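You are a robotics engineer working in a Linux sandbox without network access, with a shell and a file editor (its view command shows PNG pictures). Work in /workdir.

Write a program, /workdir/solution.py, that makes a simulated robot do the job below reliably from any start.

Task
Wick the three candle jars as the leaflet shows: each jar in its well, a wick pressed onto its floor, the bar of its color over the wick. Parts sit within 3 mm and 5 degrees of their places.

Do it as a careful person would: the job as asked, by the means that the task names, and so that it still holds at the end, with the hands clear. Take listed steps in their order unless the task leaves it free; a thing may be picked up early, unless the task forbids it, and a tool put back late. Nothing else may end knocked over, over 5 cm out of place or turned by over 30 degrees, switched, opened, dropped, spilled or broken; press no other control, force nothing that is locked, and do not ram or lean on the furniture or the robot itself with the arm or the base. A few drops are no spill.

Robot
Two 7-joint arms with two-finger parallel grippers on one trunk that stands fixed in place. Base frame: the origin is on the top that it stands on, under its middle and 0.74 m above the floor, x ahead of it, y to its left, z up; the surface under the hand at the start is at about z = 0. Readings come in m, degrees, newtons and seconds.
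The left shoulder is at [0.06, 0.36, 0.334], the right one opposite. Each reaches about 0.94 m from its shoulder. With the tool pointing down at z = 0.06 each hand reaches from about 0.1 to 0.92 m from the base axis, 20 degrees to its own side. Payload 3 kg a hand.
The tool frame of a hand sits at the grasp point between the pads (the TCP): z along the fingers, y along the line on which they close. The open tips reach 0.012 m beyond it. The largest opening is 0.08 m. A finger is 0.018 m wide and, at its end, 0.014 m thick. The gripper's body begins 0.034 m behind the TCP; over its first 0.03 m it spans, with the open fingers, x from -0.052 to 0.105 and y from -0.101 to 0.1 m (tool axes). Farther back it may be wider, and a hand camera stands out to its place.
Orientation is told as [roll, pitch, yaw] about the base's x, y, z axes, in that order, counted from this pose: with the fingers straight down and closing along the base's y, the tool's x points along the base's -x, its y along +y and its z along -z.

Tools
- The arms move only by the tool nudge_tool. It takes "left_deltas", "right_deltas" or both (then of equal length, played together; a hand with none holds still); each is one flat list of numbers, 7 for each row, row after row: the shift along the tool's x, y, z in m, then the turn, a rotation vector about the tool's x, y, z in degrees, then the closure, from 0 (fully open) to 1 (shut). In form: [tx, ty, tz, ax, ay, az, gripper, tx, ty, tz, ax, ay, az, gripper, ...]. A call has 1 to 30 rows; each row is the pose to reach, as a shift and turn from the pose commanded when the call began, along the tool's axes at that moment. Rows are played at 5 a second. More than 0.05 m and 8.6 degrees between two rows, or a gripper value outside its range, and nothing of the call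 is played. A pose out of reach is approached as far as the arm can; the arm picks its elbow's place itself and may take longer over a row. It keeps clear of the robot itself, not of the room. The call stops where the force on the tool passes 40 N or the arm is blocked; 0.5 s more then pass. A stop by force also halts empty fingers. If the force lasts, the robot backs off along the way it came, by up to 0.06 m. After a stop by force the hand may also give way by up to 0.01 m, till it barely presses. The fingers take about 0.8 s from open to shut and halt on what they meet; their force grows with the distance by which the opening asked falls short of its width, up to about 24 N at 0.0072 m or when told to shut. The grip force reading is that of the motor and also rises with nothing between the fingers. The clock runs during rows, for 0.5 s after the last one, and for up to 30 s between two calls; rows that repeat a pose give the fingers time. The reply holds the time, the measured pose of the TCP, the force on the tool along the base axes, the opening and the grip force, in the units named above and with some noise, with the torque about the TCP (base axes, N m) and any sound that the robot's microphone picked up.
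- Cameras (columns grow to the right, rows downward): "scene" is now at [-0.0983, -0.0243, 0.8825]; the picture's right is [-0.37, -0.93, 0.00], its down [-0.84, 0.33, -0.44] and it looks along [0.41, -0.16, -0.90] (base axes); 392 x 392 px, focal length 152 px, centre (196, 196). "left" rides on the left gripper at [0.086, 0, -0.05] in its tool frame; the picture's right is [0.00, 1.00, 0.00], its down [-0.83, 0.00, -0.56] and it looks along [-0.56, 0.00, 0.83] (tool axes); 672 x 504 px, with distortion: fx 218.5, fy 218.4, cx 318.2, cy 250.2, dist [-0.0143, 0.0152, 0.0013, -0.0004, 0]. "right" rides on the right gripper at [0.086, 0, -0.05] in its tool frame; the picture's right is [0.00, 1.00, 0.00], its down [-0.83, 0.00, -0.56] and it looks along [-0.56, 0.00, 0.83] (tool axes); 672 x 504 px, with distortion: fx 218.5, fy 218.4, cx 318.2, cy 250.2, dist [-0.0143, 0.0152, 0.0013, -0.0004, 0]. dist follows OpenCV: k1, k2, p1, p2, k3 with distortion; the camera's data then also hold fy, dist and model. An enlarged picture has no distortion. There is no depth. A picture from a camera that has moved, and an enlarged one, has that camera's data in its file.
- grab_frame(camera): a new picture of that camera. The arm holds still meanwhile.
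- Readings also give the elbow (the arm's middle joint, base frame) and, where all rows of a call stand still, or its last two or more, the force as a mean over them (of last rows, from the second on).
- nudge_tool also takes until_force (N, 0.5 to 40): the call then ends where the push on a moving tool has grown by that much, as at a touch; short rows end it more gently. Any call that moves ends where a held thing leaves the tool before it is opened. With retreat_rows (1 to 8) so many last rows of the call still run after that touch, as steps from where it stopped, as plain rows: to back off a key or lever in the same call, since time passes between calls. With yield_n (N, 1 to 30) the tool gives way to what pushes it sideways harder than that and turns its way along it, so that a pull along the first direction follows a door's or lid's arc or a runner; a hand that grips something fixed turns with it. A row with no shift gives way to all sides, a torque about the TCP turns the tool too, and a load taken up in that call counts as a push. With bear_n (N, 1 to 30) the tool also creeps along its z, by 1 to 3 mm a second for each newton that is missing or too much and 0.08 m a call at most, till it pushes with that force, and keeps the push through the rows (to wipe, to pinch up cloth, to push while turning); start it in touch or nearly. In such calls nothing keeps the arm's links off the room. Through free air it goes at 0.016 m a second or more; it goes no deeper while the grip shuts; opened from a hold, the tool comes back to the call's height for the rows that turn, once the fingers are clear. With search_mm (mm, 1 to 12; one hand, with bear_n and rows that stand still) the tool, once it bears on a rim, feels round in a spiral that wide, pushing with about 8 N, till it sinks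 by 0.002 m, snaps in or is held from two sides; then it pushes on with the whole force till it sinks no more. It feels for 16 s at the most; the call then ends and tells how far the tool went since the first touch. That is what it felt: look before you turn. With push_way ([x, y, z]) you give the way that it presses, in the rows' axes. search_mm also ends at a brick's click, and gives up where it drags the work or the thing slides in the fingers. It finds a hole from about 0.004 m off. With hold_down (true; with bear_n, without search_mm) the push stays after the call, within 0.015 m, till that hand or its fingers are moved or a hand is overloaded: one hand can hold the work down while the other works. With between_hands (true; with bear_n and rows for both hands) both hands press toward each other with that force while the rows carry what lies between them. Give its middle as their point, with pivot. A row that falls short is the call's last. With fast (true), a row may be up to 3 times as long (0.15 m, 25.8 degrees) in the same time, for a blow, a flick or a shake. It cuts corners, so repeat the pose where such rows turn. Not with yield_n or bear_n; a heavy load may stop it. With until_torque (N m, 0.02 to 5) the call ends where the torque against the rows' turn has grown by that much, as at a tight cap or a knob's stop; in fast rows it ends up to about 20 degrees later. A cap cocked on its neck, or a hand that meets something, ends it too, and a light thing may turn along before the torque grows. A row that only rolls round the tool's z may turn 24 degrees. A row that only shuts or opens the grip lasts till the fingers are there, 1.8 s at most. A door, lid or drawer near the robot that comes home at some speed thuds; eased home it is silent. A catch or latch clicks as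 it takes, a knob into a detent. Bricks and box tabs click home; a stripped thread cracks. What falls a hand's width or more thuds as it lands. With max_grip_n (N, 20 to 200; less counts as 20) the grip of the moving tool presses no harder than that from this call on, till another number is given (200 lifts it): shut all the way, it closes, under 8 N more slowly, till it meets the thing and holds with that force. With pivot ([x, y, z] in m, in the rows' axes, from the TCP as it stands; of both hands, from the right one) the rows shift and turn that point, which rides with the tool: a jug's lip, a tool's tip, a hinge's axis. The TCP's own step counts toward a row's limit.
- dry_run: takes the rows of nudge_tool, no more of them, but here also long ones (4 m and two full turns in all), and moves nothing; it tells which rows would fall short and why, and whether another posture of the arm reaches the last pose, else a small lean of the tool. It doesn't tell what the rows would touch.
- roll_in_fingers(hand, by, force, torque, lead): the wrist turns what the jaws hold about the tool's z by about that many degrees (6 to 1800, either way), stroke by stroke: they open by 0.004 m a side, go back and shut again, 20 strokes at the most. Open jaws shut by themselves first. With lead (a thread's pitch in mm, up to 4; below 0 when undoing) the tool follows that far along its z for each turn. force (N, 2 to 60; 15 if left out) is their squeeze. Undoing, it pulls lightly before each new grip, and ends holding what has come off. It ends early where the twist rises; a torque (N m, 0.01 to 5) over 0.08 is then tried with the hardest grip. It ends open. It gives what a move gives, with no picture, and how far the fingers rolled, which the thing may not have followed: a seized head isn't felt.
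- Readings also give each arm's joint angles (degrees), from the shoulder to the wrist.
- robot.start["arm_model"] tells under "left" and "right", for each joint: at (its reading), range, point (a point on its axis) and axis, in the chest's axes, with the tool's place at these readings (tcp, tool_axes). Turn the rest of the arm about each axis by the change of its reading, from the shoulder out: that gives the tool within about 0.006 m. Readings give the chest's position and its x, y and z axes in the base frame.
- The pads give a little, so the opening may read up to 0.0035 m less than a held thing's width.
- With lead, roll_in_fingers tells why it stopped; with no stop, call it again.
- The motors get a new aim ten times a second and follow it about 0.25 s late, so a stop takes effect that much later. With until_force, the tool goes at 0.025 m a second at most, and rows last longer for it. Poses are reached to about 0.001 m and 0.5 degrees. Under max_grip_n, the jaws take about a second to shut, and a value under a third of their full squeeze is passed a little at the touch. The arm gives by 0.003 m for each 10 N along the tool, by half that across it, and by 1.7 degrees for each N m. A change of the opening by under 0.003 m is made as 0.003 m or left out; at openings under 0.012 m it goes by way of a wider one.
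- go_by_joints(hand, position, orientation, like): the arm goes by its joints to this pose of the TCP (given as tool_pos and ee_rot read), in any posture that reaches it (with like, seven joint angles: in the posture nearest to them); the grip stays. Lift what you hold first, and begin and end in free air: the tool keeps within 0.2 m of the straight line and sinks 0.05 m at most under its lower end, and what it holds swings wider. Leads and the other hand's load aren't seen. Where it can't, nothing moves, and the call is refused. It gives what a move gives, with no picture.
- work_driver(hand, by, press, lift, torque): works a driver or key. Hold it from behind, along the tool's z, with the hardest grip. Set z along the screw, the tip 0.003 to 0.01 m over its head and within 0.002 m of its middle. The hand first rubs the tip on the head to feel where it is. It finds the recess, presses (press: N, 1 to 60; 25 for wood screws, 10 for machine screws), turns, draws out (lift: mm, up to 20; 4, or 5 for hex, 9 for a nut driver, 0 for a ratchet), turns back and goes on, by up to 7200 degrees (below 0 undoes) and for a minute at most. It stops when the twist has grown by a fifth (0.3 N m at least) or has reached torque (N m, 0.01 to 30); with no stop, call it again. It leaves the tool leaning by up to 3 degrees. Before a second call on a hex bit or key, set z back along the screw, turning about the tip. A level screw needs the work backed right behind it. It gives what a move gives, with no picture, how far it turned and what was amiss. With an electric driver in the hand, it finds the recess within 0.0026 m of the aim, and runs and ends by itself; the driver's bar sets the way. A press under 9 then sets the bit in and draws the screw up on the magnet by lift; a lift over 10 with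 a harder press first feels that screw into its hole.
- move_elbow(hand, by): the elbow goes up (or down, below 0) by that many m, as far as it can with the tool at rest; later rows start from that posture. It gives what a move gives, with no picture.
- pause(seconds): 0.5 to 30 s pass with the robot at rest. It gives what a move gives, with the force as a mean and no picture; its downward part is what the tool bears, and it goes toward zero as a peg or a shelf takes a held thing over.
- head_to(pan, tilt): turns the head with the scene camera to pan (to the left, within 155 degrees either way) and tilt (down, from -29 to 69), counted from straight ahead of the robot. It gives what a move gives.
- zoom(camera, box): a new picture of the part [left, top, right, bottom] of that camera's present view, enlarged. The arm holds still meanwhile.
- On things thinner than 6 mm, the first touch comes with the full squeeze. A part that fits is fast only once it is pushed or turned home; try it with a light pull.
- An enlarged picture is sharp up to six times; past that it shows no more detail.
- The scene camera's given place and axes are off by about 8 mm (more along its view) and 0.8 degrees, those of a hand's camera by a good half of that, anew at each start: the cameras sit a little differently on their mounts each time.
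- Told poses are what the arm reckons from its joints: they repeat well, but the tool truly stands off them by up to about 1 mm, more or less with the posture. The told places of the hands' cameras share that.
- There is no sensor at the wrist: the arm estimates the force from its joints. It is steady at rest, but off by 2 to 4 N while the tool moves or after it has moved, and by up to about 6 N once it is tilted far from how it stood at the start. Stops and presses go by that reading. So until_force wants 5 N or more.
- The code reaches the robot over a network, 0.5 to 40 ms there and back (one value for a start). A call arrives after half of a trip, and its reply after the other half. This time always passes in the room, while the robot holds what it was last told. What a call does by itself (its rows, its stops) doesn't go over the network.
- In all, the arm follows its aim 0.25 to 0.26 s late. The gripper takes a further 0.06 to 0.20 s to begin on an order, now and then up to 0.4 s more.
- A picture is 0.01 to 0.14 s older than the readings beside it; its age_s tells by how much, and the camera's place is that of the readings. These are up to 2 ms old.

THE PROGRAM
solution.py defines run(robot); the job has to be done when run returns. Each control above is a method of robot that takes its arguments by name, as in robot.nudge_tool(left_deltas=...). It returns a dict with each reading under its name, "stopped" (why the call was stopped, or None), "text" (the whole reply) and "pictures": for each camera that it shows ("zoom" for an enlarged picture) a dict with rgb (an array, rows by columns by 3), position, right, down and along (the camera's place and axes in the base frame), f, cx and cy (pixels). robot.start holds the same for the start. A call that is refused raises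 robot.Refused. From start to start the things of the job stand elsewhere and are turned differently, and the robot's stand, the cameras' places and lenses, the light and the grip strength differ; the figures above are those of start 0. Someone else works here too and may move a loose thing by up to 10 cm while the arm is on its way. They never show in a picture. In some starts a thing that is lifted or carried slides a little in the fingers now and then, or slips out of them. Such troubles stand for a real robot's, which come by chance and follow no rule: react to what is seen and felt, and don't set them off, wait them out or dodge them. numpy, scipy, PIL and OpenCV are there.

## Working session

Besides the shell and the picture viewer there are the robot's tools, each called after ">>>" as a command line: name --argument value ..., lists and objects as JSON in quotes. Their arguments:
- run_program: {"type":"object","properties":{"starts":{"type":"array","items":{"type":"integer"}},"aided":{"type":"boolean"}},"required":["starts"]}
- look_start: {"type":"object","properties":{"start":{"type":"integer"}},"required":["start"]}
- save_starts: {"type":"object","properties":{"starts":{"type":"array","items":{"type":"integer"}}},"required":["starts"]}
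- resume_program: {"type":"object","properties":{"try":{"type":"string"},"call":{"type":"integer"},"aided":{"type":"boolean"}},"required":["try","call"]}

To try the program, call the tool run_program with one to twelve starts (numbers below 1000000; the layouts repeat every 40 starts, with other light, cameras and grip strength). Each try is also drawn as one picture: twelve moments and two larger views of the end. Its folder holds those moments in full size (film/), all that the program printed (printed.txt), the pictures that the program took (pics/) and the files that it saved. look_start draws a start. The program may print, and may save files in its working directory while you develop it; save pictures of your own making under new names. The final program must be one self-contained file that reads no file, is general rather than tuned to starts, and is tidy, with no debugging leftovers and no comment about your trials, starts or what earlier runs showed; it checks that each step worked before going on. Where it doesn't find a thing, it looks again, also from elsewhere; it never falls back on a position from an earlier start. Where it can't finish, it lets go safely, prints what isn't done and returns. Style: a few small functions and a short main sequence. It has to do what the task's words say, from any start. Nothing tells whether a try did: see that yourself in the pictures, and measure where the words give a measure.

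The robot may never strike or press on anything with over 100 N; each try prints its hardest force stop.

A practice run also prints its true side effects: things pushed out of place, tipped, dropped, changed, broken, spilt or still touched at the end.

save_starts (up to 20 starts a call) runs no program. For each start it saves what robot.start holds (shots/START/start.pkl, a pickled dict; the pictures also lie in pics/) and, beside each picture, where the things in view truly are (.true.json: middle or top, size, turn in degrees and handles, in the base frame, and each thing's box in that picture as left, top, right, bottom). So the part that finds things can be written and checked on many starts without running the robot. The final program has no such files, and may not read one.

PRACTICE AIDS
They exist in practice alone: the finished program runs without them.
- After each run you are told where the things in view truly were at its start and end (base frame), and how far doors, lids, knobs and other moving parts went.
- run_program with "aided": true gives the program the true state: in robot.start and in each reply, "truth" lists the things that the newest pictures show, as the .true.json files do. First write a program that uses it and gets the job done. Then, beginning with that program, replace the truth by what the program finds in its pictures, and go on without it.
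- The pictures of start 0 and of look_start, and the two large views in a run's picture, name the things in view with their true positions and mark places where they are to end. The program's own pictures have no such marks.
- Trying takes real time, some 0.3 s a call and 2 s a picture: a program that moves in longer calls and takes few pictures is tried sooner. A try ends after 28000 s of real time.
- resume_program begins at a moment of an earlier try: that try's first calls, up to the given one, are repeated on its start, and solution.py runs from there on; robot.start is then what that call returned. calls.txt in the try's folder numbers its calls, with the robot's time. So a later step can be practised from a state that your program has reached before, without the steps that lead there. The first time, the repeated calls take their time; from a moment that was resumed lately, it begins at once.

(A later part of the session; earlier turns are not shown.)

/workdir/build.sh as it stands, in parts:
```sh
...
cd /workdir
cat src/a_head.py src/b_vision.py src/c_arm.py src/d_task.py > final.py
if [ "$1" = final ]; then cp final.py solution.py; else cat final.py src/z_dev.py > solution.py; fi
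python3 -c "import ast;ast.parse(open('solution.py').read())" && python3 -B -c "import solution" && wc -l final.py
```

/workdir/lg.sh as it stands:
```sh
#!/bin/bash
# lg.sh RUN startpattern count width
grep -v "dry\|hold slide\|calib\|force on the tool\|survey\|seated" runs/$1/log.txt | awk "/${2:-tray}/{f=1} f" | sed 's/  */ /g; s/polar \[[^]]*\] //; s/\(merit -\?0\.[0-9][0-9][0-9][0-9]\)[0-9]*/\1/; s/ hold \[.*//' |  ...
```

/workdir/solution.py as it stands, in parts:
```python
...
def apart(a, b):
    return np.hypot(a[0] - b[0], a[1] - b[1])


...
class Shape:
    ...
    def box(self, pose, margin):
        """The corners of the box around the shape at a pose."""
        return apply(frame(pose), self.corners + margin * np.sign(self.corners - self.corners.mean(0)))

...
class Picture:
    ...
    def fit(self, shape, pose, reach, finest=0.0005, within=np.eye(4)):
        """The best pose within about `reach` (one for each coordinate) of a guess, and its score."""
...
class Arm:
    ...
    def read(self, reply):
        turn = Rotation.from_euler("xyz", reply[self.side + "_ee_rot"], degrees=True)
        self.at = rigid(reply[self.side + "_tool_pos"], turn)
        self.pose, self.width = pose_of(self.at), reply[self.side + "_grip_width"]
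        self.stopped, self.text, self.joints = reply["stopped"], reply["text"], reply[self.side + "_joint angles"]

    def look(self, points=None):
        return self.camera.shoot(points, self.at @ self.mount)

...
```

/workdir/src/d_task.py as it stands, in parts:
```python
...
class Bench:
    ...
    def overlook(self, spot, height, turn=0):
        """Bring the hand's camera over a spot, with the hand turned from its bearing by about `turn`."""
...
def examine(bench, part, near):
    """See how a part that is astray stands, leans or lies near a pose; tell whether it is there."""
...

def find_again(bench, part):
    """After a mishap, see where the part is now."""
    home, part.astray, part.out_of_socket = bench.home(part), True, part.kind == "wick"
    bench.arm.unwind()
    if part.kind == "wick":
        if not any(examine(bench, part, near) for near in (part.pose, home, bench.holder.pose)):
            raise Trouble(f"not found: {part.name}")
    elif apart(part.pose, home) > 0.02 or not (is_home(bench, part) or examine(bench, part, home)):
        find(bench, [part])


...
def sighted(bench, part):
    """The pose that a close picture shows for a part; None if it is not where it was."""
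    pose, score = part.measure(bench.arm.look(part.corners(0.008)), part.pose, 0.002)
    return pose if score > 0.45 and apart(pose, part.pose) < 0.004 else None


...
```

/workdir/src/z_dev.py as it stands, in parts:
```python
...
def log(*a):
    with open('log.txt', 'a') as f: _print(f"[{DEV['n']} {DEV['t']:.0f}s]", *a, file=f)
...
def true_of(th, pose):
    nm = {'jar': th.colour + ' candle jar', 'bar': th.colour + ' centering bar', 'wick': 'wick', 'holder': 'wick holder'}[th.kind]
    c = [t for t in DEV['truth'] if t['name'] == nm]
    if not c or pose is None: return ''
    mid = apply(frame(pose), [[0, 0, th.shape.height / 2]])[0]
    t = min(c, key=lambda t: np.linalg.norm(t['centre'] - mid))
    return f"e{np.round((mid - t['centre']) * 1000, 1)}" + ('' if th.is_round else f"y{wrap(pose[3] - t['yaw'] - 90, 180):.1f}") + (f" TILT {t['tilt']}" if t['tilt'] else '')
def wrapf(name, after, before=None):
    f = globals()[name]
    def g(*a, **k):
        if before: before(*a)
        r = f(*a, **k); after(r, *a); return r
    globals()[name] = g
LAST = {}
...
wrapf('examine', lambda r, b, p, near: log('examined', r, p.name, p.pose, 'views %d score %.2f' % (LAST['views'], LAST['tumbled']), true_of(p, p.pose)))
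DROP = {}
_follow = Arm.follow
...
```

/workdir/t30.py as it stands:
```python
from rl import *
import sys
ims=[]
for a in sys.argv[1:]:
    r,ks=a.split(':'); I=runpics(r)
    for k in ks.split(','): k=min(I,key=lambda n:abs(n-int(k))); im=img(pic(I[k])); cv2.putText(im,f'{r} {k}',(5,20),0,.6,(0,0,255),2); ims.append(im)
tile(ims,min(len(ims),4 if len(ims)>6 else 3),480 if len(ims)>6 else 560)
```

>>> run_program --starts '[28,29,34,30]' --aided true

```text
start 28: the program ran to its end; ended at 955 s after 692 calls; force stops 0; side effects: none; picture: runs/027_start28/film.png
truly, at the start (base frame, m): orange candle jar middle [0.257, -0.043, 0.023], turned 83.0 degrees; orange centering bar middle [0.407, -0.495, 0.008], turned -177.0 degrees; green candle jar middle [0.335, -0.099, 0.029], turned -8.0 degrees; green centering bar middle [0.361, -0.192, 0.008], turned -165.0 degrees; blue candle jar middle [0.167, 0.096, 0.035], turned -80.0 degrees; blue centering bar middle [0.614, -0.294, 0.008], turned -142.0 degrees; wick middle [0.445, -0.217, 0.052], turned -29.0 degrees; wick middle [0.493, -0.244, 0.052], turned -29.0 degrees; wick middle [0.541, -0.271, 0.052], turned -29.0 degrees; leaflet middle [0.525, -0.015, 0.133], turned -40.0 degrees; wick holder middle [0.493, -0.244, 0.007], turned -29.0 degrees
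truly, at the end (base frame, m): orange candle jar middle [0.167, -0.15, 0.033], turned 84.0 degrees; orange centering bar middle [0.168, -0.15, 0.057], turned -45.0 degrees; green candle jar middle [0.231, -0.214, 0.039], turned 44.0 degrees; green centering bar middle [0.231, -0.214, 0.069], turned 135.0 degrees; blue candle jar middle [0.3, -0.283, 0.045], turned -140.0 degrees; blue centering bar middle [0.3, -0.283, 0.081], turned -45.0 degrees; wick middle [0.3, -0.283, 0.063], turned 35.0 degrees; wick middle [0.167, -0.15, 0.063], turned 16.0 degrees; wick middle [0.231, -0.214, 0.063], turned 1.0 degrees; wick holder middle [0.493, -0.244, 0.007], turned -29.0 degrees; leaflet middle [0.525, -0.015, 0.133], turned -40.0 degrees
Trying again: the arm was held up on its way (dropped).
Trying again: the arm was held up on its way (dropped).
Trying again: the blue wick is not to be seen in the fingers.
Trying again: the arm was held up on its way (dropped).
Trying again: the orange bar is not between the fingers.
Trying again: the orange bar is not between the fingers.
Trying again: the orange bar is not between the fingers.
Trying again: the orange bar is not between the fingers.
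Trying again: the orange bar is not between the fingers.
Trying again: the orange bar is not between the fingers.
All three jars are wicked.

start 29: the program ran to its end; ended at 345 s after 257 calls; force stops 0; side effects: none; picture: runs/027_start29/film.png
truly, at the start (base frame, m): orange candle jar middle [0.332, -0.153, 0.023], turned -84.0 degrees; orange centering bar middle [0.634, -0.609, 0.008], turned 155.0 degrees; green candle jar middle [0.217, -0.036, 0.029], turned -33.0 degrees; green centering bar middle [0.415, -0.263, 0.008], turned 1.0 degrees; blue candle jar middle [0.039, -0.159, 0.035], turned 147.0 degrees; blue centering bar middle [0.715, -0.29, 0.008], turned 95.0 degrees; wick middle [0.524, -0.392, 0.052], turned -19.0 degrees; wick middle [0.576, -0.41, 0.052], turned -19.0 degrees; wick middle [0.627, -0.428, 0.052], turned -19.0 degrees; leaflet middle [0.559, -0.032, 0.133], turned -50.0 degrees; wick holder middle [0.576, -0.41, 0.007], turned -19.0 degrees
truly, at the end (base frame, m): orange candle jar middle [0.239, -0.222, 0.033], turned 6.0 degrees; green candle jar middle [0.302, -0.285, 0.039], turned 97.0 degrees; green centering bar middle [0.415, -0.263, 0.008], turned 1.0 degrees; blue candle jar middle [0.371, -0.353, 0.045], turned 132.0 degrees; blue centering bar middle [0.715, -0.29, 0.008], turned 95.0 degrees; wick middle [0.371, -0.353, 0.064], turned -19.0 degrees; wick middle [0.239, -0.222, 0.063], turned 26.0 degrees; wick middle [0.302, -0.285, 0.063], turned -3.0 degrees; leaflet middle [0.559, -0.032, 0.133], turned -50.0 degrees; wick holder middle [0.575, -0.41, 0.007], turned -19.0 degrees
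Trying again: the arm was held up on its way (dropped).
Trying again: the arm was held up on its way (dropped).
Stopped: too many mishaps with the blue wick. Not done: blue wick, orange bar, green bar, blue bar

start 34: the program ran to its end; ended at 349 s after 259 calls; force stops 0; side effects: none; picture: runs/027_start34/film.png
truly, at the start (base frame, m): orange candle jar middle [0.46, 0.496, 0.023], turned -9.0 degrees; orange centering bar middle [0.36, -0.202, 0.008], turned -84.0 degrees; green candle jar middle [0.547, 0.399, 0.029], turned -78.0 degrees; green centering bar middle [0.076, -0.101, 0.008], turned -64.0 degrees; blue candle jar middle [0.407, 0.22, 0.035], turned 103.0 degrees; blue centering bar middle [0.117, -0.036, 0.008], turned 19.0 degrees; leaflet middle [0.558, 0.036, 0.133], turned -134.0 degrees; wick holder middle [0.237, 0.066, 0.007], turned -173.0 degrees
truly, at the end (base frame, m): orange candle jar middle [0.344, 0.327, 0.033], turned -85.0 degrees; orange centering bar middle [0.36, -0.202, 0.008], turned -84.0 degrees; green candle jar middle [0.281, 0.263, 0.039], turned 123.0 degrees; green centering bar middle [0.076, -0.101, 0.008], turned -64.0 degrees; blue candle jar middle [0.212, 0.195, 0.045], turned 73.0 degrees; blue centering bar middle [0.117, -0.036, 0.008], turned 19.0 degrees; wick middle [0.281, 0.263, 0.063], turned -158.0 degrees; wick middle [0.344, 0.327, 0.063], turned -113.0 degrees; wick middle [0.212, 0.195, 0.064], turned -152.0 degrees; leaflet middle [0.558, 0.036, 0.133], turned -134.0 degrees; wick holder middle [0.237, 0.066, 0.007], turned -173.0 degrees
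Trying again: the arm was held up on its way (dropped).
Trying again: the arm was held up on its way (dropped).
Stopped: not found: blue wick. Not done: blue wick, orange bar, green bar, blue bar

start 30: the program ran to its end; ended at 311 s after 262 calls; force stops 0; side effects: none; picture: runs/027_start30/film.png
truly, at the start (base frame, m): orange candle jar middle [0.19, -0.038, 0.023], turned 91.0 degrees; orange centering bar middle [0.367, -0.217, 0.008], turned -138.0 degrees; green candle jar middle [0.125, -0.159, 0.029], turned -58.0 degrees; green centering bar middle [0.46, -0.203, 0.008], turned -143.0 degrees; blue candle jar middle [0.314, -0.163, 0.035], turned -18.0 degrees; blue centering bar middle [0.743, -0.416, 0.008], turned 53.0 degrees; wick middle [0.507, -0.347, 0.052], turned -12.0 degrees; wick middle [0.561, -0.358, 0.052], turned -12.0 degrees; wick middle [0.615, -0.369, 0.052], turned -12.0 degrees; leaflet middle [0.573, -0.034, 0.133], turned -41.0 degrees; wick holder middle [0.561, -0.358, 0.007], turned -12.0 degrees
truly, at the end (base frame, m): orange candle jar middle [0.238, -0.221, 0.033], turned 92.0 degrees; orange centering bar middle [0.367, -0.217, 0.008], turned -138.0 degrees; green candle jar middle [0.302, -0.285, 0.039], turned -114.0 degrees; green centering bar middle [0.46, -0.203, 0.008], turned -143.0 degrees; blue candle jar middle [0.371, -0.354, 0.045], turned -63.0 degrees; blue centering bar middle [0.743, -0.416, 0.008], turned 53.0 degrees; wick middle [0.371, -0.354, 0.064], turned -11.0 degrees; wick middle [0.238, -0.221, 0.063], turned 34.0 degrees; wick middle [0.302, -0.285, 0.063], turned 4.0 degrees; wick holder middle [0.561, -0.358, 0.007], turned -12.0 degrees; leaflet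 middle [0.573, -0.034, 0.133], turned -41.0 degrees
Trying again: the arm was held up on its way (dropped).
Trying again: the arm was held up on its way (dropped).
Stopped: not found: blue wick. Not done: blue wick, orange bar, green bar, blue bar
```

```bash
cd /workdir; ./lg.sh 027_start28 "DROPPED blue wick" 90 150; for s in 29 34 30; do echo; ./lg.sh 027_start$s "DROPPED blue wick" 7 150; done
```

```text
[235 299s] DROPPED blue wick [ 0.2999 -0.2831 0.1753 15.1528 30.1 ]
[235 299s] Trying again: the arm was held up on its way (dropped).
[246 310s] examined True blue wick [ 0.2878 -0.2611 0.0272 119.536 -18.7215] views 3 score 0.45 e[-5. 9.2 6.1]
[251 323s] sighted blue wick score 0.50
[251 323s] grip blue wick [ 0.3008 -0.284 0.1049 -46.2245 66.126 ] merit 0.0099
[253 326s] sighted blue wick score 0.72
[256 329s] taken blue wick [ 0.2828 -0.2655 0.0576 -46.1657 18.182 ] score 0.72 e[-7.4 7.3 36.6] w 0.0023
[259 332s] tray shift [-0.2344 0.6094]
[260 332s] Trying again: the blue wick is not to be seen in the fingers.
[266 347s] put down [ 0.3955 -0.3601 0.1454 0.1486 48.0002]
[275 355s] examined True blue wick [ 0.4099 -0.3601 0.01 -177.2964 95.0968] views 3 score 0.77 e[ 0.9 -0.2 0. ] TILT 95
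[275 355s] attempt open blue wick 0.001
[275 355s] attempt open blue wick -0.001
[280 366s] sighted blue wick score 0.80
[280 366s] grip blue wick [ 0.3446 -0.3632 0.0161 2.7036 14.9032] merit 0.0005
[282 369s] sighted blue wick score 0.61
[285 371s] taken blue wick [ 0.4088 -0.3592 0.04 2.8486 -95.0972] score 0.61 e[-0.2 0.5 29.9] TILT 95 w 0.0021
[291 384s] put down [ 0.5339 -0.4244 0.0782 90.066 19.9 ]
[300 394s] examined True blue wick [ 0.5341 -0.3603 0.01 -89.9886 94.8721] views 3 score 0.72 e[0.1 0.7 0.2] TILT 95
[300 394s] made room [ 0.5341 -0.3603 0.01 -89.9886 94.8721]
[300 394s] attempt open blue wick -0.001
[306 407s] sighted blue wick score 0.76
[306 407s] grip blue wick [ 0.5341 -0.4257 0.0168 90.0114 -22.8721] merit 0.0096
[308 410s] sighted blue wick score 0.89
[311 413s] taken blue wick [ 0.5346 -0.3615 0.0403 89.9392 -94.8711] score 0.89 e[ 0.5 -0.6 30.5] TILT 95 w 0.0016
[318 431s] put down [ 0.5121 -0.3601 0.1273 0.0899 71.7001]
[327 438s] examined True blue wick [ 0.5 -0.3601 0. 10.2898 -0. ] views 3 score 0.74 e[-0. -0.1 -0.8]
[327 438s] made room [ 0.5 -0.3601 0. 10.2898 -0. ]
[327 438s] attempt open blue wick -0.001
[332 448s] sighted blue wick score 0.47
[332 448s] grip blue wick [ 0.5 -0.3601 0.082 -4.7102 30. ] merit 0.0139
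[334 451s] sighted blue wick score 0.55
[337 454s] taken blue wick [ 0.4996 -0.3599 0.0303 -4.6491 0.4003] score 0.55 e[-0.1 0.1 29.6] w 0.0023
[340 457s] tray shift [-0.4688 0.5625]
[354 474s] sighted orange bar score 0.99
[354 474s] grip orange bar [ 0.4084 -0.4982 0.018 -87.0313 30. ] merit 0.0134
[356 477s] sighted orange bar score 0.97
[359 480s] taken orange bar [ 0.4077 -0.4947 0.029 -87.25 -0. ] score 0.97 e[ 0.7 0.3 28.5]y-0.3 w 0.0577
[365 493s] DROPPED orange bar [ 0.2961 -0.1154 0.0701 24.1782 -27.92 ]
[365 493s] Trying again: the arm was held up on its way (dropped).
[367 495s] FELL SHORT [ 0.2978 -0.1158 0.1634 23.8996 -27.506 ] of [ 0.2961 -0.1148 0.2099 24.3532 -27.9 ] [164.1, 14.7, -103.0, 152.3, 159.8, -10.6, 
[369 496s] FELL SHORT [ 0.2982 -0.1153 0.1657 23.7996 -27.506 ] of [ 0.2978 -0.1158 0.35 23.8996 -27.506 ] [164.9, 14.5, -104.0, 152.0, 160.1, -11.0, 
[370 500s] BY JOINTS [43.7, -24.6, 1.1, 138.8, 0.2, 95.8, -0.5]
[382 515s] examined True orange bar [ 0.2666 -0.1294 0.0152 -156.1056 179.1168] views 3 score 0.87 e[ 0.5 0.6 -0.3]y-0.1 TILT 180
[388 529s] sighted orange bar score 0.76
[388 529s] grip orange bar [ 0.2706 -0.1283 0.0181 -156.5744 -24.8832] merit 0.0087
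[390 532s] NOT SIGHTED orange bar score 0.42
[390 532s] Trying again: the orange bar is not between the fingers.
[405 553s] examined True orange bar [ 0.2674 -0.1298 0.0155 23.9986 -177.2579] views 3 score 0.89 e[ 1. 0.1 -0. ]y-0.0 TILT 180
[411 567s] sighted orange bar score 0.75
[411 567s] grip orange bar [ 0.2713 -0.1278 0.0183 -156.6889 -26.7421] merit 0.0086
[413 569s] NOT SIGHTED orange bar score 0.43
[413 569s] Trying again: the orange bar is not between the fingers.
[428 591s] examined True orange bar [ 0.2671 -0.1298 0.0153 24.0983 -178.419 ] views 3 score 0.89 e[ 0.9 0.1 -0.2]y0.1 TILT 180
[433 602s] sighted green bar score 0.94
[433 602s] grip green bar [ 0.3602 -0.189 0.018 104.8281 30. ] merit 0.0031
[435 604s] sighted green bar score 0.96
[438 608s] taken green bar [ 0.3613 -0.1933 0.0297 104.75 -0.1 ] score 0.96 e[ 0.3 -1.3 29.2]y-0.2 w 0.0637
[441 612s] tray shift [0.0938 0.375 ]
[451 623s] tray shift [-0.2344 0.3281]
[452 623s] HOME green bar off mm [-0.1 0.1 0. 0.3] score 0.93 e[ 0.2 -0.4 -0.5]y0.3
[457 629s] sighted blue bar score 0.98
[457 629s] grip blue bar [ 0.6163 -0.297 0.018 -52.75 30. ] merit 0.0135
[459 631s] sighted blue bar score 0.97
[462 635s] taken blue bar [ 0.6137 -0.2939 0.0304 -52.5 -0. ] score 0.97 e[-0.3 0.1 29.9]y-0.5 w 0.0697
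[466 641s] tray shift [-0.2813 -0.1406]
[476 652s] tray shift [-0.2812 -0.2344]
[477 652s] HOME blue bar off mm [-0. -0.1 0. -0.2] score 0.96 e[-0.1 -0.1 -0.5]y-0.1
[483 661s] sighted orange bar score 0.77
[483 661s] grip orange bar [ 0.2708 -0.1281 0.0182 -156.6674 -25.581 ] merit 0.0086
[485 663s] NOT SIGHTED orange bar score 0.40
[485 663s] Trying again: the orange bar is not between the fingers.
[500 685s] examined True orange bar [ 0.2672 -0.1297 0.0153 24.2201 -178.053 ] views 3 score 0.88 e[ 0.9 0.2 -0.2]y0.2 TILT 180
[506 698s] sighted orange bar score 0.76
[506 698s] grip orange bar [ 0.271 -0.1279 0.0182 -156.3268 -25.947 ] merit 0.0086
[508 701s] NOT SIGHTED orange bar score 0.40
[508 701s] Trying again: the orange bar is not between the fingers.
[523 723s] examined True orange bar [ 0.267 -0.1301 0.0153 -156.1038 178.9013] views 3 score 0.89 e[ 0.9 -0.1 -0.2]y-0.1 TILT 180
[529 736s] sighted orange bar score 0.78
[529 736s] grip orange bar [ 0.271 -0.1282 0.0183 -156.8851 -25.0987] merit 0.0087
[531 738s] NOT SIGHTED orange bar score 0.42
[531 738s] Trying again: the orange bar is not between the fingers.
[547 760s] examined True orange bar [ 0.267 -0.1295 0.0153 -155.9586 178.3202] views 3 score 0.88 e[ 0.8 0.4 -0.2]y0.0 TILT 180
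[553 774s] sighted orange bar score 0.77
[553 774s] grip orange bar [ 0.2712 -0.1279 0.0182 -156.8179 -25.6798] merit 0.0086
[555 776s] NOT SIGHTED orange bar score 0.39
[555 776s] Trying again: the orange bar is not between the fingers.
[570 798s] examined True orange bar [ 0.2673 -0.1294 0.0157 -155.964 175.9767] views 3 score 0.88 e[0.8 0.4 0.2]y0.0 TILT 180
[576 812s] sighted orange bar score 0.69
[576 812s] grip orange bar [ 0.2718 -0.1275 0.0184 -157.0577 -28.0233] merit 0.0086

[235 306s] DROPPED blue wick [ 0.3705 -0.3536 0.1761 -0.0063 30.1807]
[235 306s] Trying again: the arm was held up on its way (dropped).
[246 318s] examined False blue wick [ 0.3705 -0.3536 0. -0.0063 0. ] views 3 score 0.45 e[ -0.5 -0.6 -18.8]
[255 333s] examined True blue wick [ 0.3621 -0.3216 0.0308 -75.6753 -120.4664] views 3 score 0.47 e[ 50.5 1.2 -55.1]
[255 333s] attempt open blue wick 0.001
[255 333s] attempt open blue wick -0.001
[255 333s] attempt open blue wick -0.003

[228 298s] DROPPED blue wick [ 0.2123 0.1944 0.1927 -47.8581 29.9001]
[228 298s] Trying again: the arm was held up on its way (dropped).
[239 310s] examined False blue wick [ 0.2123 0.1944 -0. -47.8581 -0. ] views 3 score 0.42 e[ 0.3 -0.6 -18.8]
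[248 325s] examined False blue wick [ 0.2123 0.1944 -0. -47.8581 -0. ] views 3 score 0.42 e[ 0.3 -0.6 -18.8]
[257 342s] examined False blue wick [ 0.2123 0.1944 -0. -47.8581 -0. ] views 3 score 0.32 e[ 0.3 -0.6 -18.8]
[257 342s] Stopped: not found: blue wick. Not done: blue wick, orange bar, green bar, blue bar
[259 349s] end real 578 s, cpu 92 s j3 54.2 j5 163.7

[231 262s] DROPPED blue wick [ 0.3706 -0.3532 0.1934 -0.0509 30.3602]
[231 262s] Trying again: the arm was held up on its way (dropped).
[242 273s] examined False blue wick [ 0.3706 -0.3532 0. -0.0509 -0. ] views 3 score 0.36 e[ -0.4 0.8 -18.8]
[251 287s] examined False blue wick [ 0.3706 -0.3532 0. -0.0509 -0. ] views 3 score 0.37 e[ -0.4 0.8 -18.8]
[260 303s] examined False blue wick [ 0.3706 -0.3532 0. -0.0509 -0. ] views 3 score 0.32 e[ -0.4 0.8 -18.8]
[260 303s] Stopped: not found: blue wick. Not done: blue wick, orange bar, green bar, blue bar
[262 311s] end real 538 s, cpu 79 s j3 123.9 j5 63.7
```

```bash
cd /workdir; python3 t30.py 027_start30:236,239,242 027_start28:240,243,246,388,390
```

```text
(no output)
```

View /workdir/v.png

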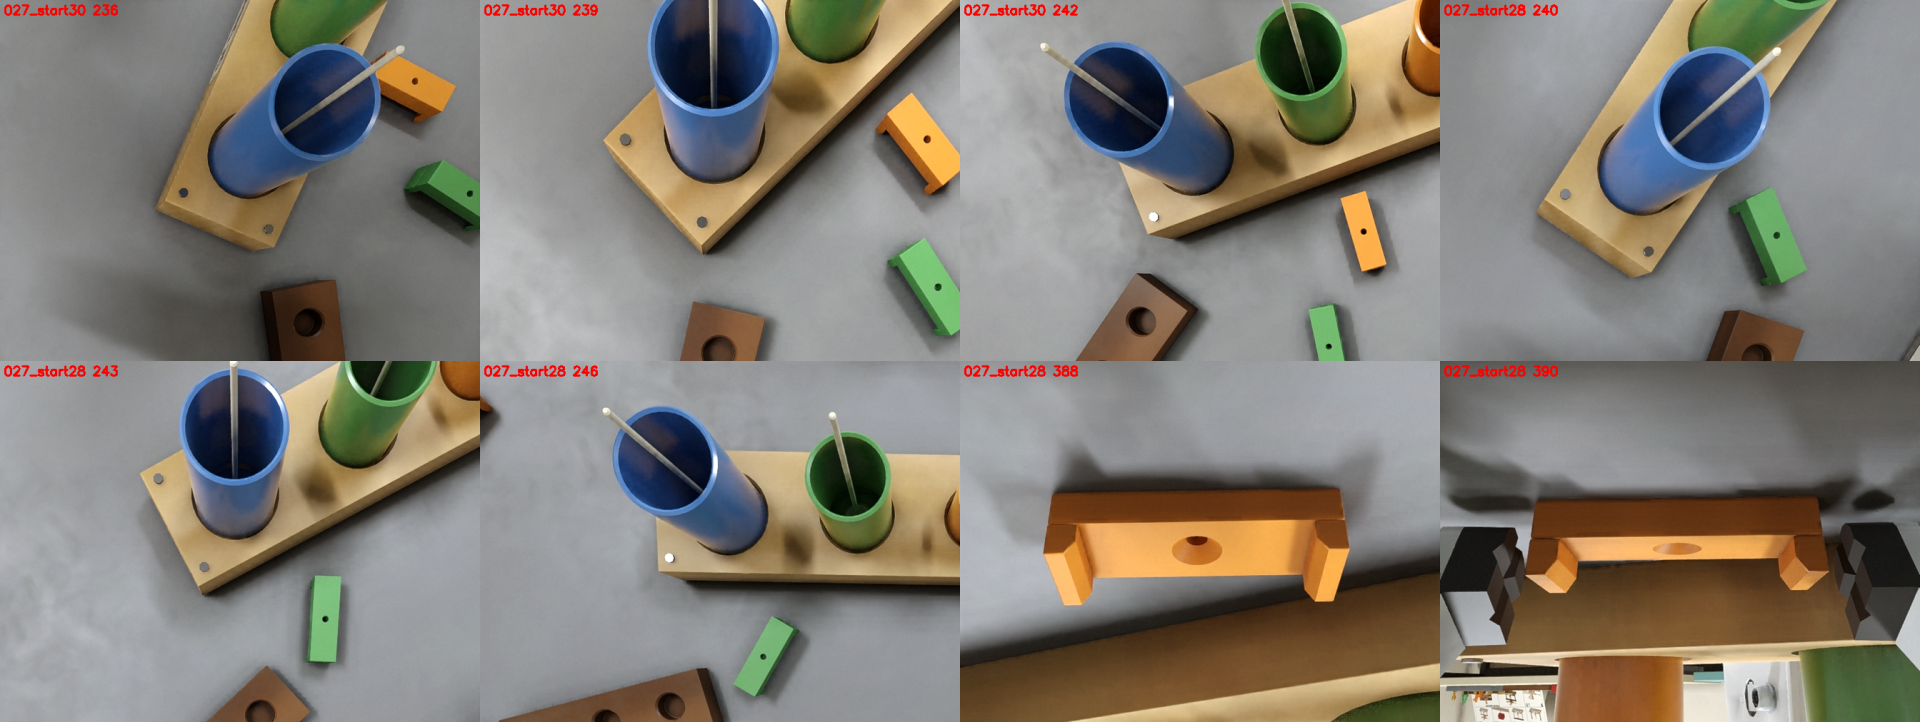

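```bash
cd /workdir; python3 - <<'E'
p='src/d_task.py'; s=open(p).read()
s=s.replace('''def find_again(bench, part):''','''def stands_in_jar(bench, wick):
    """Whether a look from above shows a wick that is astray standing loose in its jar."""
    home = bench.home(wick)
    bench.overlook(home, 0.14)
    pose, score = bench.arm.look(wick.shape.box(home, 0.02)).fit(wick.shape, home, [0.012, 0.012, 0, 0, 0])
    if score > 0.6:
        wick.pose, wick.astray = pose, False
    return not wick.astray


def find_again(bench, part):''')
s=s.replace('''        if not any(examine(bench, part, near) for near in (part.pose, home, bench.holder.pose)):
''','''        places = (part.pose, home, bench.holder.pose)
        if not (stands_in_jar(bench, part) or any(examine(bench, part, near) for near in places)):
''')
s=s.replace('''    return pose if score > 0.45 and apart(pose, part.pose) < 0.004 else None''','''    return pose if score > (0.3 if part.pose[4] else 0.45) and apart(pose, part.pose) < 0.004 else None''')
open(p,'w').write(s)
p='src/z_dev.py'; s=open(p).read()
s=s.replace("DROP = {}","wrapf('stands_in_jar', lambda r, b, p: log('in jar', r, p.pose, 'score %.2f' % LAST['fit'][1], true_of(p, p.pose)))\nDROP = {}")
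open(p,'w').write(s)
E
./build.sh; cat >> solution.py <<'E'
DROP.update({'orange jar': (0.14,0.14,0), 'blue wick': (0.0,0.0,0), 'green bar': (0.13,0.07,-58)})
E
./lg.sh 027_start28 "DROPPED orange bar" 130 150 | tail -42; ./lg.sh 027_start29 "DROPPED green jar" 22 150
```

```text
1227 final.py
[523 723s] examined True orange bar [ 0.267 -0.1301 0.0153 -156.1038 178.9013] views 3 score 0.89 e[ 0.9 -0.1 -0.2]y-0.1 TILT 180
[529 736s] sighted orange bar score 0.78
[529 736s] grip orange bar [ 0.271 -0.1282 0.0183 -156.8851 -25.0987] merit 0.0087
[531 738s] NOT SIGHTED orange bar score 0.42
[531 738s] Trying again: the orange bar is not between the fingers.
[547 760s] examined True orange bar [ 0.267 -0.1295 0.0153 -155.9586 178.3202] views 3 score 0.88 e[ 0.8 0.4 -0.2]y0.0 TILT 180
[553 774s] sighted orange bar score 0.77
[553 774s] grip orange bar [ 0.2712 -0.1279 0.0182 -156.8179 -25.6798] merit 0.0086
[555 776s] NOT SIGHTED orange bar score 0.39
[555 776s] Trying again: the orange bar is not between the fingers.
[570 798s] examined True orange bar [ 0.2673 -0.1294 0.0157 -155.964 175.9767] views 3 score 0.88 e[0.8 0.4 0.2]y0.0 TILT 180
[576 812s] sighted orange bar score 0.69
[576 812s] grip orange bar [ 0.2718 -0.1275 0.0184 -157.0577 -28.0233] merit 0.0086
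[578 815s] sighted orange bar score 0.50
[582 819s] taken orange bar [ 0.2719 -0.1307 0.0452 -156.1122 175.9767] score 0.50 e[ 5.4 -0.9 29.7]y-0.1 TILT 180 w 0.0577
[613 848s] put down [ 0.4789 -0.4935 0.0822 72.0774 47.9004]
[625 861s] examined True orange bar [ 0.4801 -0.4906 0.011 -107.8971 92.2469] views 3 score 0.88 e[0.8 0.2 0.7]y0.1 TILT 90
[625 861s] made room [ 0.4801 -0.4906 0.011 -107.8971 92.2469]
[625 861s] attempt open orange bar 0.003
[630 873s] sighted orange bar score 0.74
[630 873s] grip orange bar [ 0.4788 -0.5025 0.0187 -108.444 49.2469] merit 0.0115
[632 876s] sighted orange bar score 0.69
[635 879s] taken orange bar [ 0.4833 -0.4915 0.04 -107.8268 92.2476] score 0.69 e[ 4. -0.6 29.7]y0.2 TILT 90 w 0.058
[642 895s] put down [ 0.5101 -0.5095 0.0771 72.2596 -23.8 ]
[654 910s] examined True orange bar [ 0.5131 -0.5023 0. -108.4479 0. ] views 3 score 0.87 e[ 0.1 0.7 -0.5]y0.6
[654 910s] made room [ 0.5131 -0.5023 0. -108.4479 0. ]
[654 910s] attempt open orange bar 0.003
[659 920s] sighted orange bar score 0.98
[659 920s] grip orange bar [ 0.5146 -0.4997 0.018 71.5052 30. ] merit 0.0129
[661 923s] sighted orange bar score 0.96
[664 927s] taken orange bar [ 0.5134 -0.5042 0.0307 71.4 -0.1 ] score 0.96 e[ 0.4 -1.2 30.2]y0.4 w 0.0577
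[668 935s] tray shift [-0.375 0.375]
[679 948s] tray shift [-0.1875 0.3281]
[680 948s] HOME orange bar off mm [-0.3 1. 0. 0.1] score 0.92 e[-0.7 0.1 -0.5]y0.2
[683 950s] tray shift [0.2812 0.1406]
[684 950s] HOME orange bar off mm [0. 1. 0. 0.1] score 0.93 e[-0.4 0. -0.5]y0.2
[687 952s] tray shift [-0.3281 0.2344]
[688 952s] HOME green bar off mm [-0.3 0.2 0. 0.3] score 0.92 e[ 0. -0.3 -0.5]y0.3
[691 955s] tray shift [-0.1875 0.0234]
[692 955s] HOME blue bar off mm [ 0.2 0.1 0. -0.1] score 0.98 e[ 0.2 0.1 -0.5]y-0.0
[692 955s] All three jars are wicked.
[692 955s] end real 1475 s, cpu 238 s j3 138.5 j5 160.1
[53 73s] DROPPED green jar [ 0.2231 -0.1642 0.0958 41.3031 0.6 ]
[53 73s] Trying again: the arm was held up on its way (dropped).
[67 92s] examined True green jar [ 0.2725 -0.1267 0.0255 45.0454 89.5243] views 3 score 0.79 e[-0.3 0.5 -0.3] TILT 90
[73 107s] sighted orange jar score 0.92
[73 107s] grip orange jar [ 0.3312 -0.1519 0.036 -45. 30. ] merit 0.0131
[75 109s] sighted orange jar score 0.91
[78 113s] taken orange jar [ 0.3319 -0.1526 0.03 -44.9 -0. ] score 0.91 e[-0.1 0.4 29.5] w 0.0445
[81 117s] tray shift [-0.2812 0. ]
[91 127s] tray shift [-0.0703 -0.0469]
[92 127s] HOME orange jar off mm [0.2 0.1 0. 0. ] score 0.86 e[-0.1 -0.5 -0.5]
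[97 132s] sighted blue jar score 0.97
[97 132s] grip blue jar [ 0.0385 -0.16 0.06 15. 48. ] merit 0.0111
[99 135s] sighted blue jar score 0.95
[102 138s] taken blue jar [ 0.0383 -0.1597 0.0303 14.9 -0.1002] score 0.95 e[-0.8 -0.7 29.8] w 0.0566
[105 143s] tray shift [-0.75 1.1953]
[115 153s] tray shift [-0.3047 0.375 ]
[116 153s] HOME blue jar off mm [0.1 0.9 0. 0. ] score 0.97 e[-0.8 0.2 -0.5]
[121 158s] sighted green jar score 0.83
[121 158s] grip green jar [ 0.3057 -0.0935 0.0259 45.0454 37.5243] merit 0.0133
[123 161s] sighted green jar score 0.79
[127 165s] taken green jar [ 0.2713 -0.1285 0.0549 45.139 89.5241] score 0.79 e[-1.5 -1.3 29.1] TILT 90 w 0.0503
[134 183s] put down [ 0.3199 -0.0495 0.1126 137.815 -35.1002]
```

>>> run_program --starts '[31,32,33,12]' --aided true

```text
start 31: the program ran to its end; ended at 503 s after 372 calls; force stops 0; side effects: none; picture: runs/028_start31/film.png
truly, at the start (base frame, m): orange candle jar middle [0.216, 0.01, 0.023], turned 138.0 degrees; orange centering bar middle [0.482, -0.34, 0.008], turned -20.0 degrees; green candle jar middle [0.177, -0.081, 0.029], turned 126.0 degrees; green centering bar middle [0.665, -0.539, 0.008], turned -64.0 degrees; blue candle jar middle [0.123, -0.203, 0.035], turned 89.0 degrees; blue centering bar middle [0.262, -0.067, 0.008], turned 143.0 degrees; wick middle [0.429, -0.553, 0.052], turned -19.0 degrees; wick middle [0.481, -0.571, 0.052], turned -19.0 degrees; wick middle [0.533, -0.588, 0.052], turned -19.0 degrees; leaflet middle [0.566, -0.023, 0.133], turned -56.0 degrees; wick holder middle [0.481, -0.571, 0.007], turned -19.0 degrees
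truly, at the end (base frame, m): orange candle jar middle [0.238, -0.221, 0.033], turned 179.0 degrees; orange centering bar middle [0.238, -0.221, 0.057], turned -45.0 degrees; green candle jar middle [0.303, -0.285, 0.039], turned 111.0 degrees; green centering bar middle [0.424, -0.315, 0.01], turned -61.0 degrees; blue candle jar middle [0.371, -0.353, 0.045], turned 14.0 degrees; blue centering bar middle [0.371, -0.354, 0.081], turned 135.0 degrees; wick middle [0.371, -0.353, 0.063], turned 11.0 degrees; wick middle [0.238, -0.221, 0.063], turned 56.0 degrees; wick middle [0.303, -0.285, 0.063], turned 26.0 degrees; wick holder middle [0.481, -0.571, 0.007], turned -19.0 degrees; leaflet middle [0.566, -0.023, 0.133], turned -56.0 degrees
Trying again: the arm was held up on its way (dropped).
Trying again: the arm was held up on its way (dropped).
Trying again: the arm was held up on its way (dropped).
Stopped: too many mishaps with the green bar. Not done: green bar

start 32: the program ran to its end; ended at 539 s after 437 calls; force stops 1, the hardest at 54 N; side effects: none; picture: runs/028_start32/film.png
truly, at the start (base frame, m): orange candle jar middle [0.309, -0.118, 0.023], turned 144.0 degrees; orange centering bar middle [0.587, -0.64, 0.008], turned 32.0 degrees; green candle jar middle [0.104, 0.078, 0.029], turned -53.0 degrees; green centering bar middle [0.514, -0.324, 0.008], turned 116.0 degrees; blue candle jar middle [0.025, -0.197, 0.035], turned -141.0 degrees; blue centering bar middle [0.685, -0.387, 0.008], turned -84.0 degrees; wick middle [0.487, -0.464, 0.052], turned -54.0 degrees; wick middle [0.519, -0.509, 0.052], turned -54.0 degrees; wick middle [0.551, -0.553, 0.052], turned -54.0 degrees; leaflet middle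 [0.538, 0.005, 0.133], turned -28.0 degrees; wick holder middle [0.519, -0.509, 0.007], turned -54.0 degrees
truly, at the end (base frame, m): orange candle jar middle [0.238, -0.222, 0.033], turned 169.0 degrees; orange centering bar middle [0.238, -0.221, 0.057], turned 135.0 degrees; green candle jar middle [0.302, -0.285, 0.039], turned -128.0 degrees; green centering bar middle [0.301, -0.285, 0.069], turned -45.0 degrees; blue candle jar middle [0.371, -0.353, 0.045], turned 162.0 degrees; blue centering bar middle [0.371, -0.354, 0.081], turned -45.0 degrees; wick middle [0.371, -0.353, 0.063], turned -36.0 degrees; wick middle [0.238, -0.222, 0.063], turned 6.0 degrees; wick middle [0.302, -0.285, 0.063], turned -24.0 degrees; wick holder middle [0.519, -0.509, 0.007], turned -54.0 degrees; leaflet middle [0.538, 0.005, 0.133], turned -28.0 degrees
Trying again: the arm was held up on its way (dropped).
Trying again: the arm was held up on its way (dropped).
Trying again: the arm was held up on its way (dropped).
Trying again: the green bar is not between the fingers.
All three jars are wicked.

start 33: the program ran to its end; ended at 406 s after 333 calls; force stops 0; side effects: none; picture: runs/028_start33/film.png
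truly, at the start (base frame, m): orange candle jar middle [0.346, -0.167, 0.023], turned 14.0 degrees; orange centering bar middle [0.5, -0.633, 0.008], turned -69.0 degrees; green candle jar middle [0.197, -0.076, 0.029], turned -58.0 degrees; green centering bar middle [0.475, -0.324, 0.008], turned -31.0 degrees; blue candle jar middle [0.112, 0.048, 0.035], turned 126.0 degrees; blue centering bar middle [0.276, -0.451, 0.008], turned 81.0 degrees; wick middle [0.574, -0.385, 0.052], turned -60.0 degrees; wick middle [0.602, -0.432, 0.052], turned -60.0 degrees; wick middle [0.63, -0.479, 0.052], turned -60.0 degrees; leaflet middle [0.591, -0.048, 0.133], turned -40.0 degrees; wick holder middle [0.602, -0.432, 0.007], turned -60.0 degrees
truly, at the end (base frame, m): orange candle jar middle [0.238, -0.221, 0.033], turned 42.0 degrees; orange centering bar middle [0.238, -0.222, 0.057], turned -45.0 degrees; green candle jar middle [0.302, -0.286, 0.039], turned -118.0 degrees; green centering bar middle [0.44, -0.314, 0.01], turned -33.0 degrees; blue candle jar middle [0.371, -0.353, 0.045], turned 51.0 degrees; blue centering bar middle [0.37, -0.354, 0.081], turned 134.0 degrees; wick middle [0.371, -0.353, 0.063], turned -58.0 degrees; wick middle [0.238, -0.221, 0.063], turned 0.0 degrees; wick middle [0.302, -0.286, 0.063], turned -29.0 degrees; wick holder middle [0.602, -0.432, 0.007], turned -60.0 degrees; leaflet middle [0.591, -0.048, 0.133], turned -40.0 degrees
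Trying again: the arm was held up on its way (dropped).
Trying again: the arm was held up on its way (dropped).
Trying again: the arm was held up on its way (dropped).
Stopped: too many mishaps with the green bar. Not done: green bar

start 12: the program ran to its end; ended at 812 s after 554 calls; force stops 0; side effects: none; picture: runs/028_start12/film.png
truly, at the start (base frame, m): orange candle jar middle [0.513, 0.329, 0.023], turned -156.0 degrees; orange centering bar middle [0.312, 0.064, 0.008], turned 29.0 degrees; green candle jar middle [0.415, 0.253, 0.029], turned -46.0 degrees; green centering bar middle [0.047, 0.174, 0.008], turned 147.0 degrees; blue candle jar middle [0.403, 0.443, 0.035], turned -74.0 degrees; blue centering bar middle [0.373, 0.179, 0.008], turned -26.0 degrees; leaflet middle [0.598, 0.102, 0.133], turned -147.0 degrees
truly, at the end (base frame, m): orange candle jar middle [0.344, 0.327, 0.033], turned 127.0 degrees; orange centering bar middle [0.344, 0.327, 0.057], turned 45.0 degrees; green candle jar middle [0.281, 0.263, 0.039], turned -82.0 degrees; green centering bar middle [0.424, 0.299, 0.008], turned 180.0 degrees; blue candle jar middle [0.212, 0.195, 0.045], turned -133.0 degrees; blue centering bar middle [0.211, 0.195, 0.081], turned -135.0 degrees; wick middle [0.212, 0.195, 0.063], turned -125.0 degrees; wick holder middle [0.181, -0.005, 0.007], turned -145.0 degrees; leaflet middle [0.598, 0.102, 0.133], turned -147.0 degrees
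Trying again: the arm was held up on its way (stopped in row 11 (left hand): the held thing left the tool; the commanded pose is now the measured one).
Trying again: the arm was held up on its way (dropped).
Trying again: the arm was held up on its way (dropped).
Trying again: the arm was held up on its way (dropped).
Stopped: too many mishaps with the green bar. Not done: green bar
```

```bash
cd /workdir; for s in 31 33 12; do ./lg.sh 028_start$s "DROPPED green bar" 40 150 | grep -v "tray shift\|sighted"; echo; done; grep -h "in jar" runs/028_*/log.txt; grep -n "40 N\|force" runs/028_start32/log.txt | grep -v until_force | cut -c1-250; grep -B8 -A3 "left the tool" runs/028_start12/log.txt | cut -c1-200 | head -30
```

```text
[329 444s] DROPPED green bar [ 0.4311 -0.3146 0.0699 38.9719 -27.96 ]
[329 444s] Trying again: the arm was held up on its way (dropped).
[333 448s] FELL SHORT [ 0.4307 -0.3142 0.2818 38.7137 -28.5013] of [ 0.4311 -0.3148 0.35 38.9064 -27.9001] [30.5, -13.6, -36.0, 139.5, -158.4, -32.4, 
[334 453s] BY JOINTS [44.7, -24.5, 0.3, 138.7, 0.2, 95.9, 0.0]
[346 466s] examined True green bar [ 0.4309 -0.3124 0.012 -151.3938 92.858 ] views 3 score 0.79 e[ 0.3 -1. 1.7]y-0.4 TILT 90
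[346 466s] attempt open green bar 0.001
[346 466s] attempt open green bar -0.001
[351 477s] grip blue bar [ 0.2793 -0.0489 0.018 56.2188 30. ] merit 0.0139
[356 483s] taken blue bar [ 0.2776 -0.0521 0.0304 56.6997 0. ] score 0.97 e[ 0.6 -0.1 29.9]y0.7 w 0.0698
[370 499s] HOME blue bar off mm [ 0.2 -0.6 0. 0. ] score 0.96 e[-0. -0.5 -0.5]y0.0
[370 499s] attempt open green bar 0.001
[370 499s] attempt open green bar -0.001
[370 499s] attempt open green bar -0.003
[370 499s] attempt open green bar -0.003
[370 499s] attempt open green bar -0.003
[370 499s] attempt open green bar -0.003
[370 499s] attempt open green bar -0.003
[370 499s] attempt open green bar -0.003
[370 499s] attempt open green bar -0.003
[370 499s] Stopped: too many mishaps with the green bar. Not done: green bar
[372 503s] end real 752 s, cpu 113 s j3 155.6 j5 158.4

[275 327s] DROPPED green bar [ 0.4322 -0.3072 0.0698 56.9032 -27.662 ]
[275 327s] Trying again: the arm was held up on its way (dropped).
[290 342s] examined True green bar [ 0.4439 -0.3073 0.01 -122.6606 90.1813] views 3 score 0.78 e[-0.2 0.4 0. ]y0.3 TILT 90
[290 342s] attempt open green bar 0.001
[290 342s] attempt open green bar -0.001
[295 361s] grip blue bar [ 0.2784 -0.4513 0.018 -8.8594 15. ] merit 0.0011
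[301 368s] taken blue bar [ 0.2762 -0.4506 0.0295 -9.1482 -0. ] score 0.92 e[ 0.2 0.4 29. ]y-0.1 w 0.0697
[307 377s] put down [ 0.3512 -0.5282 0.0776 -30.0739 15.1 ]
[307 377s] made room [ 0.3501 -0.5275 -0. -30. 0. ]
[307 377s] attempt open blue bar -0.001
[312 380s] grip blue bar [ 0.3533 -0.5289 0.018 -29.75 30. ] merit 0.0139
[317 387s] taken blue bar [ 0.3505 -0.5276 0.0297 -29.5 0.1001] score 0.93 e[ 0.5 -0.6 29.2]y0.5 w 0.07
[331 402s] HOME blue bar off mm [-0.3 -0.2 0. -0.7] score 0.96 e[ 0.3 0.2 -0.5]y0.4
[331 402s] attempt open green bar 0.001
[331 402s] attempt open green bar -0.001
[331 402s] attempt open green bar -0.003
[331 402s] attempt open green bar -0.003
[331 402s] attempt open green bar -0.003
[331 402s] attempt open green bar -0.003
[331 402s] attempt open green bar -0.003
[331 402s] attempt open green bar -0.003
[331 402s] attempt open green bar -0.003
[331 402s] Stopped: too many mishaps with the green bar. Not done: green bar
[333 406s] end real 611 s, cpu 83 s j3 119.4 j5 82.7

[496 731s] DROPPED green bar [ 0.4137 0.2658 0.0701 -95.8173 -28.0598]
[496 731s] Trying again: the arm was held up on its way (dropped).
[511 749s] examined True green bar [ 0.4241 0.299 0.0152 89.6636 -178.7974] views 3 score 0.84 e[ 0.1 -0.1 -0.3]y-0.3 TILT 180
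[516 761s] grip blue bar [ 0.3595 0.1821 0.018 -34.5625 30. ] merit 0.0139
[521 767s] taken blue bar [ 0.3706 0.1746 0.0301 55.45 -0.0865] score 0.99 e[-0.5 0.6 29.6]y-0.6 w 0.0194
[527 777s] put down [ 0.556 0.3592 0.0776 -0.0997 29.9002]
[527 777s] made room [ 0.57 0.36 -0. 90. 0. ]
[527 777s] attempt open blue bar 0.003
[532 783s] grip blue bar [ 0.5712 0.3626 0.018 89.6719 30. ] merit 0.0129
[537 789s] taken blue bar [ 0.5707 0.3581 0.0304 89.7 -0. ] score 0.97 e[-0.3 -0.9 29.9]y-0.3 w 0.0698
[552 808s] HOME blue bar off mm [-0.8 0.2 0. 0. ] score 0.96 e[ 0.4 -0. -0.5]y-0.1
[552 808s] attempt open green bar 0.001
[552 808s] attempt open green bar -0.001
[552 808s] attempt open green bar -0.003
[552 808s] attempt open green bar -0.003
[552 808s] attempt open green bar -0.003
[552 808s] attempt open green bar -0.003
[552 808s] attempt open green bar -0.003
[552 808s] attempt open green bar -0.003
[552 808s] attempt open green bar -0.003
[552 808s] Stopped: too many mishaps with the green bar. Not done: green bar
[554 812s] end real 1267 s, cpu 250 s j3 144.2 j5 81.5

[365 517s] in jar True [  0.2125   0.1951   0.017  134.9376   0.    ] score 0.63 e[-0.5  0.1 -1.8]
[265 366s] in jar True [  0.3707  -0.3541   0.017  225.0426   0.    ] score 0.78 e[-0.3 -1.1 -1.8]
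[207 254s] in jar True [  0.3701  -0.3542   0.017  225.0554   0.    ] score 0.71 e[-0.9 -0.2 -1.8]
[207 249s] in jar True [  0.3703  -0.3527   0.017  225.0761   0.    ] score 0.63 e[-0.7  0.3 -1.8]
113:[271 328s]   nudge {} [0.4401, -0.2987, 0.0826] [-2.8, -24.4, 35.1] w 0.0636 F [1.1, -1.2, -0.9] [] the force on the tool passed its limit a
[34 45s] tray [  0.2773   0.2598   0.     134.9376   0.    ]
[37 50s] survey [0.4146 0.2528 0.1075] orange bar e[ 0.9 -0.5 -0.5]y0.3 | blue bar e[ 0.3 -0.8 -0.5]y0.3
[40 54s] survey [0.5228 0.2187 0.2202] wick holder  | orange jar e[ 0.7 -0.8 -0.5] | blue jar e[ 0.3 -0.4 -0.5] | orange bar e[ 0.5 -0.5 -0.5]y-0.1 | blue bar e[ 0.4 -0.5 -0.5]y0.5 | green jar e[-0.2 
[43 58s] survey [0.459  0.2049 0.1082] green jar e[ 0.4 -0.8 -0.5] | orange bar e[ 0.8 -0.6 -0.5]y0.1 | blue bar e[ 0.7 -0.6 -0.5]y0.5
[45 60s] sighted green jar score 0.85
[45 60s] grip green jar [ 0.4594  0.2042  0.048  60.     30.    ] polar [  0.4287 -21.3102   0.048   81.3102  30.    ] merit 0.013131809348708388
[47 63s] sighted green jar score 0.81
[50 67s] taken green jar [ 0.4591  0.2041  0.03   59.95    0.0002] score 0.81 e[ 0.1 -0.9 29.5] w 0.0504 hold [  0.024    0.      -0.0413  -0.     -30.0002]
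[52 70s]   nudge {} [0.3483, 0.2395, 0.1033] [-0.2, 29.8, 4.0] w 0.0252 F [0.3, -1.3, 0.8] [] the held thing left the tool; the comman
[52 70s] Trying again: the arm was held up on its way (stopped in row 11 (left hand): the held thing left the tool; the commanded pose is now the measured one).
[57 75s] survey [0.4539 0.1958 0.2197] wick holder e[ 0.1 -0.5  0. ]y-0.3 | orange jar e[ 0.6 -0.8 -0.5] | blue jar e[ 0.2 -0.7 -0.5] | orange bar e[ 0.4 -0.2 -0.5]y0.1 | blue bar e[ 0.3  0.2 -0.5]y-0
[60 82s] survey [ 0.1561 -0.      0.2204] wick holder e[ 0.8 -0.3  0. ]y-0.2 | orange bar e[ 0.6 -0.6 -0.5]y0.6 | green bar e[ 1.2 -0.4 -0.5]y0.9 | blue bar e[ 0.1 -0.1 -0.5]y-0.2 | green jar e[-32.5 
[70 102s] examined True green jar [  0.4338   0.2453   0.0255 135.6435 -89.9806] views 3 score 0.56 e[ 0.2 -0.6 -0.5] TILT 90
[73 111s] survey [0.5136 0.328  0.0963] green jar e[-0.2 -0.6 -0.5] TILT 90 | orange jar e[ 0.5 -1.1 -0.5] | blue jar e[ 0.1 -0.5 -0.5] | blue bar e[-0.   0.3 -0.5]y-0.5
[75 113s] sighted orange jar score 0.93
[75 113s] grip orange jar [ 0.5135  0.3279  0.036   0.     30.    ] polar [ 0.4546 -4.049   0.036   4.049  30.    ] merit 0.013997705121386716
[77 116s] sighted orange jar score 0.90
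[80 119s] taken orange jar [ 0.5134  0.3285  0.0293 -0.0486  0.0002] score 0.90 e[ 0.4 -0.5 28.8] w 0.0446 hold [  0.0179   0.      -0.0314  -0.     -29.7002]
[83 121s]   nudge {} [0.5123, 0.3277, 0.0922] [0.3, 29.7, 0.0] w 0.0346 F [-1.6, -1.5, -0.5] [] the held thing left the tool; the comman
[86 125s] DROPPED orange jar [ 0.5123  0.3277  0.0922 -0.1486 29.7003]
[86 125s] Trying again: the arm was held up on its way (dropped).
[91 129s] survey [0.6254 0.3197 0.2196] green jar e[-0.  -0.6 -0.5] TILT 90 | blue jar e[ 0.3 -0.4 -0.5] | orange bar e[-0.2 -0.3 -0.5]y-0.1 | blue bar e[-0.3  0.2 -0.5]y-0.4 | orange jar e[ 4.2  1.5 
```

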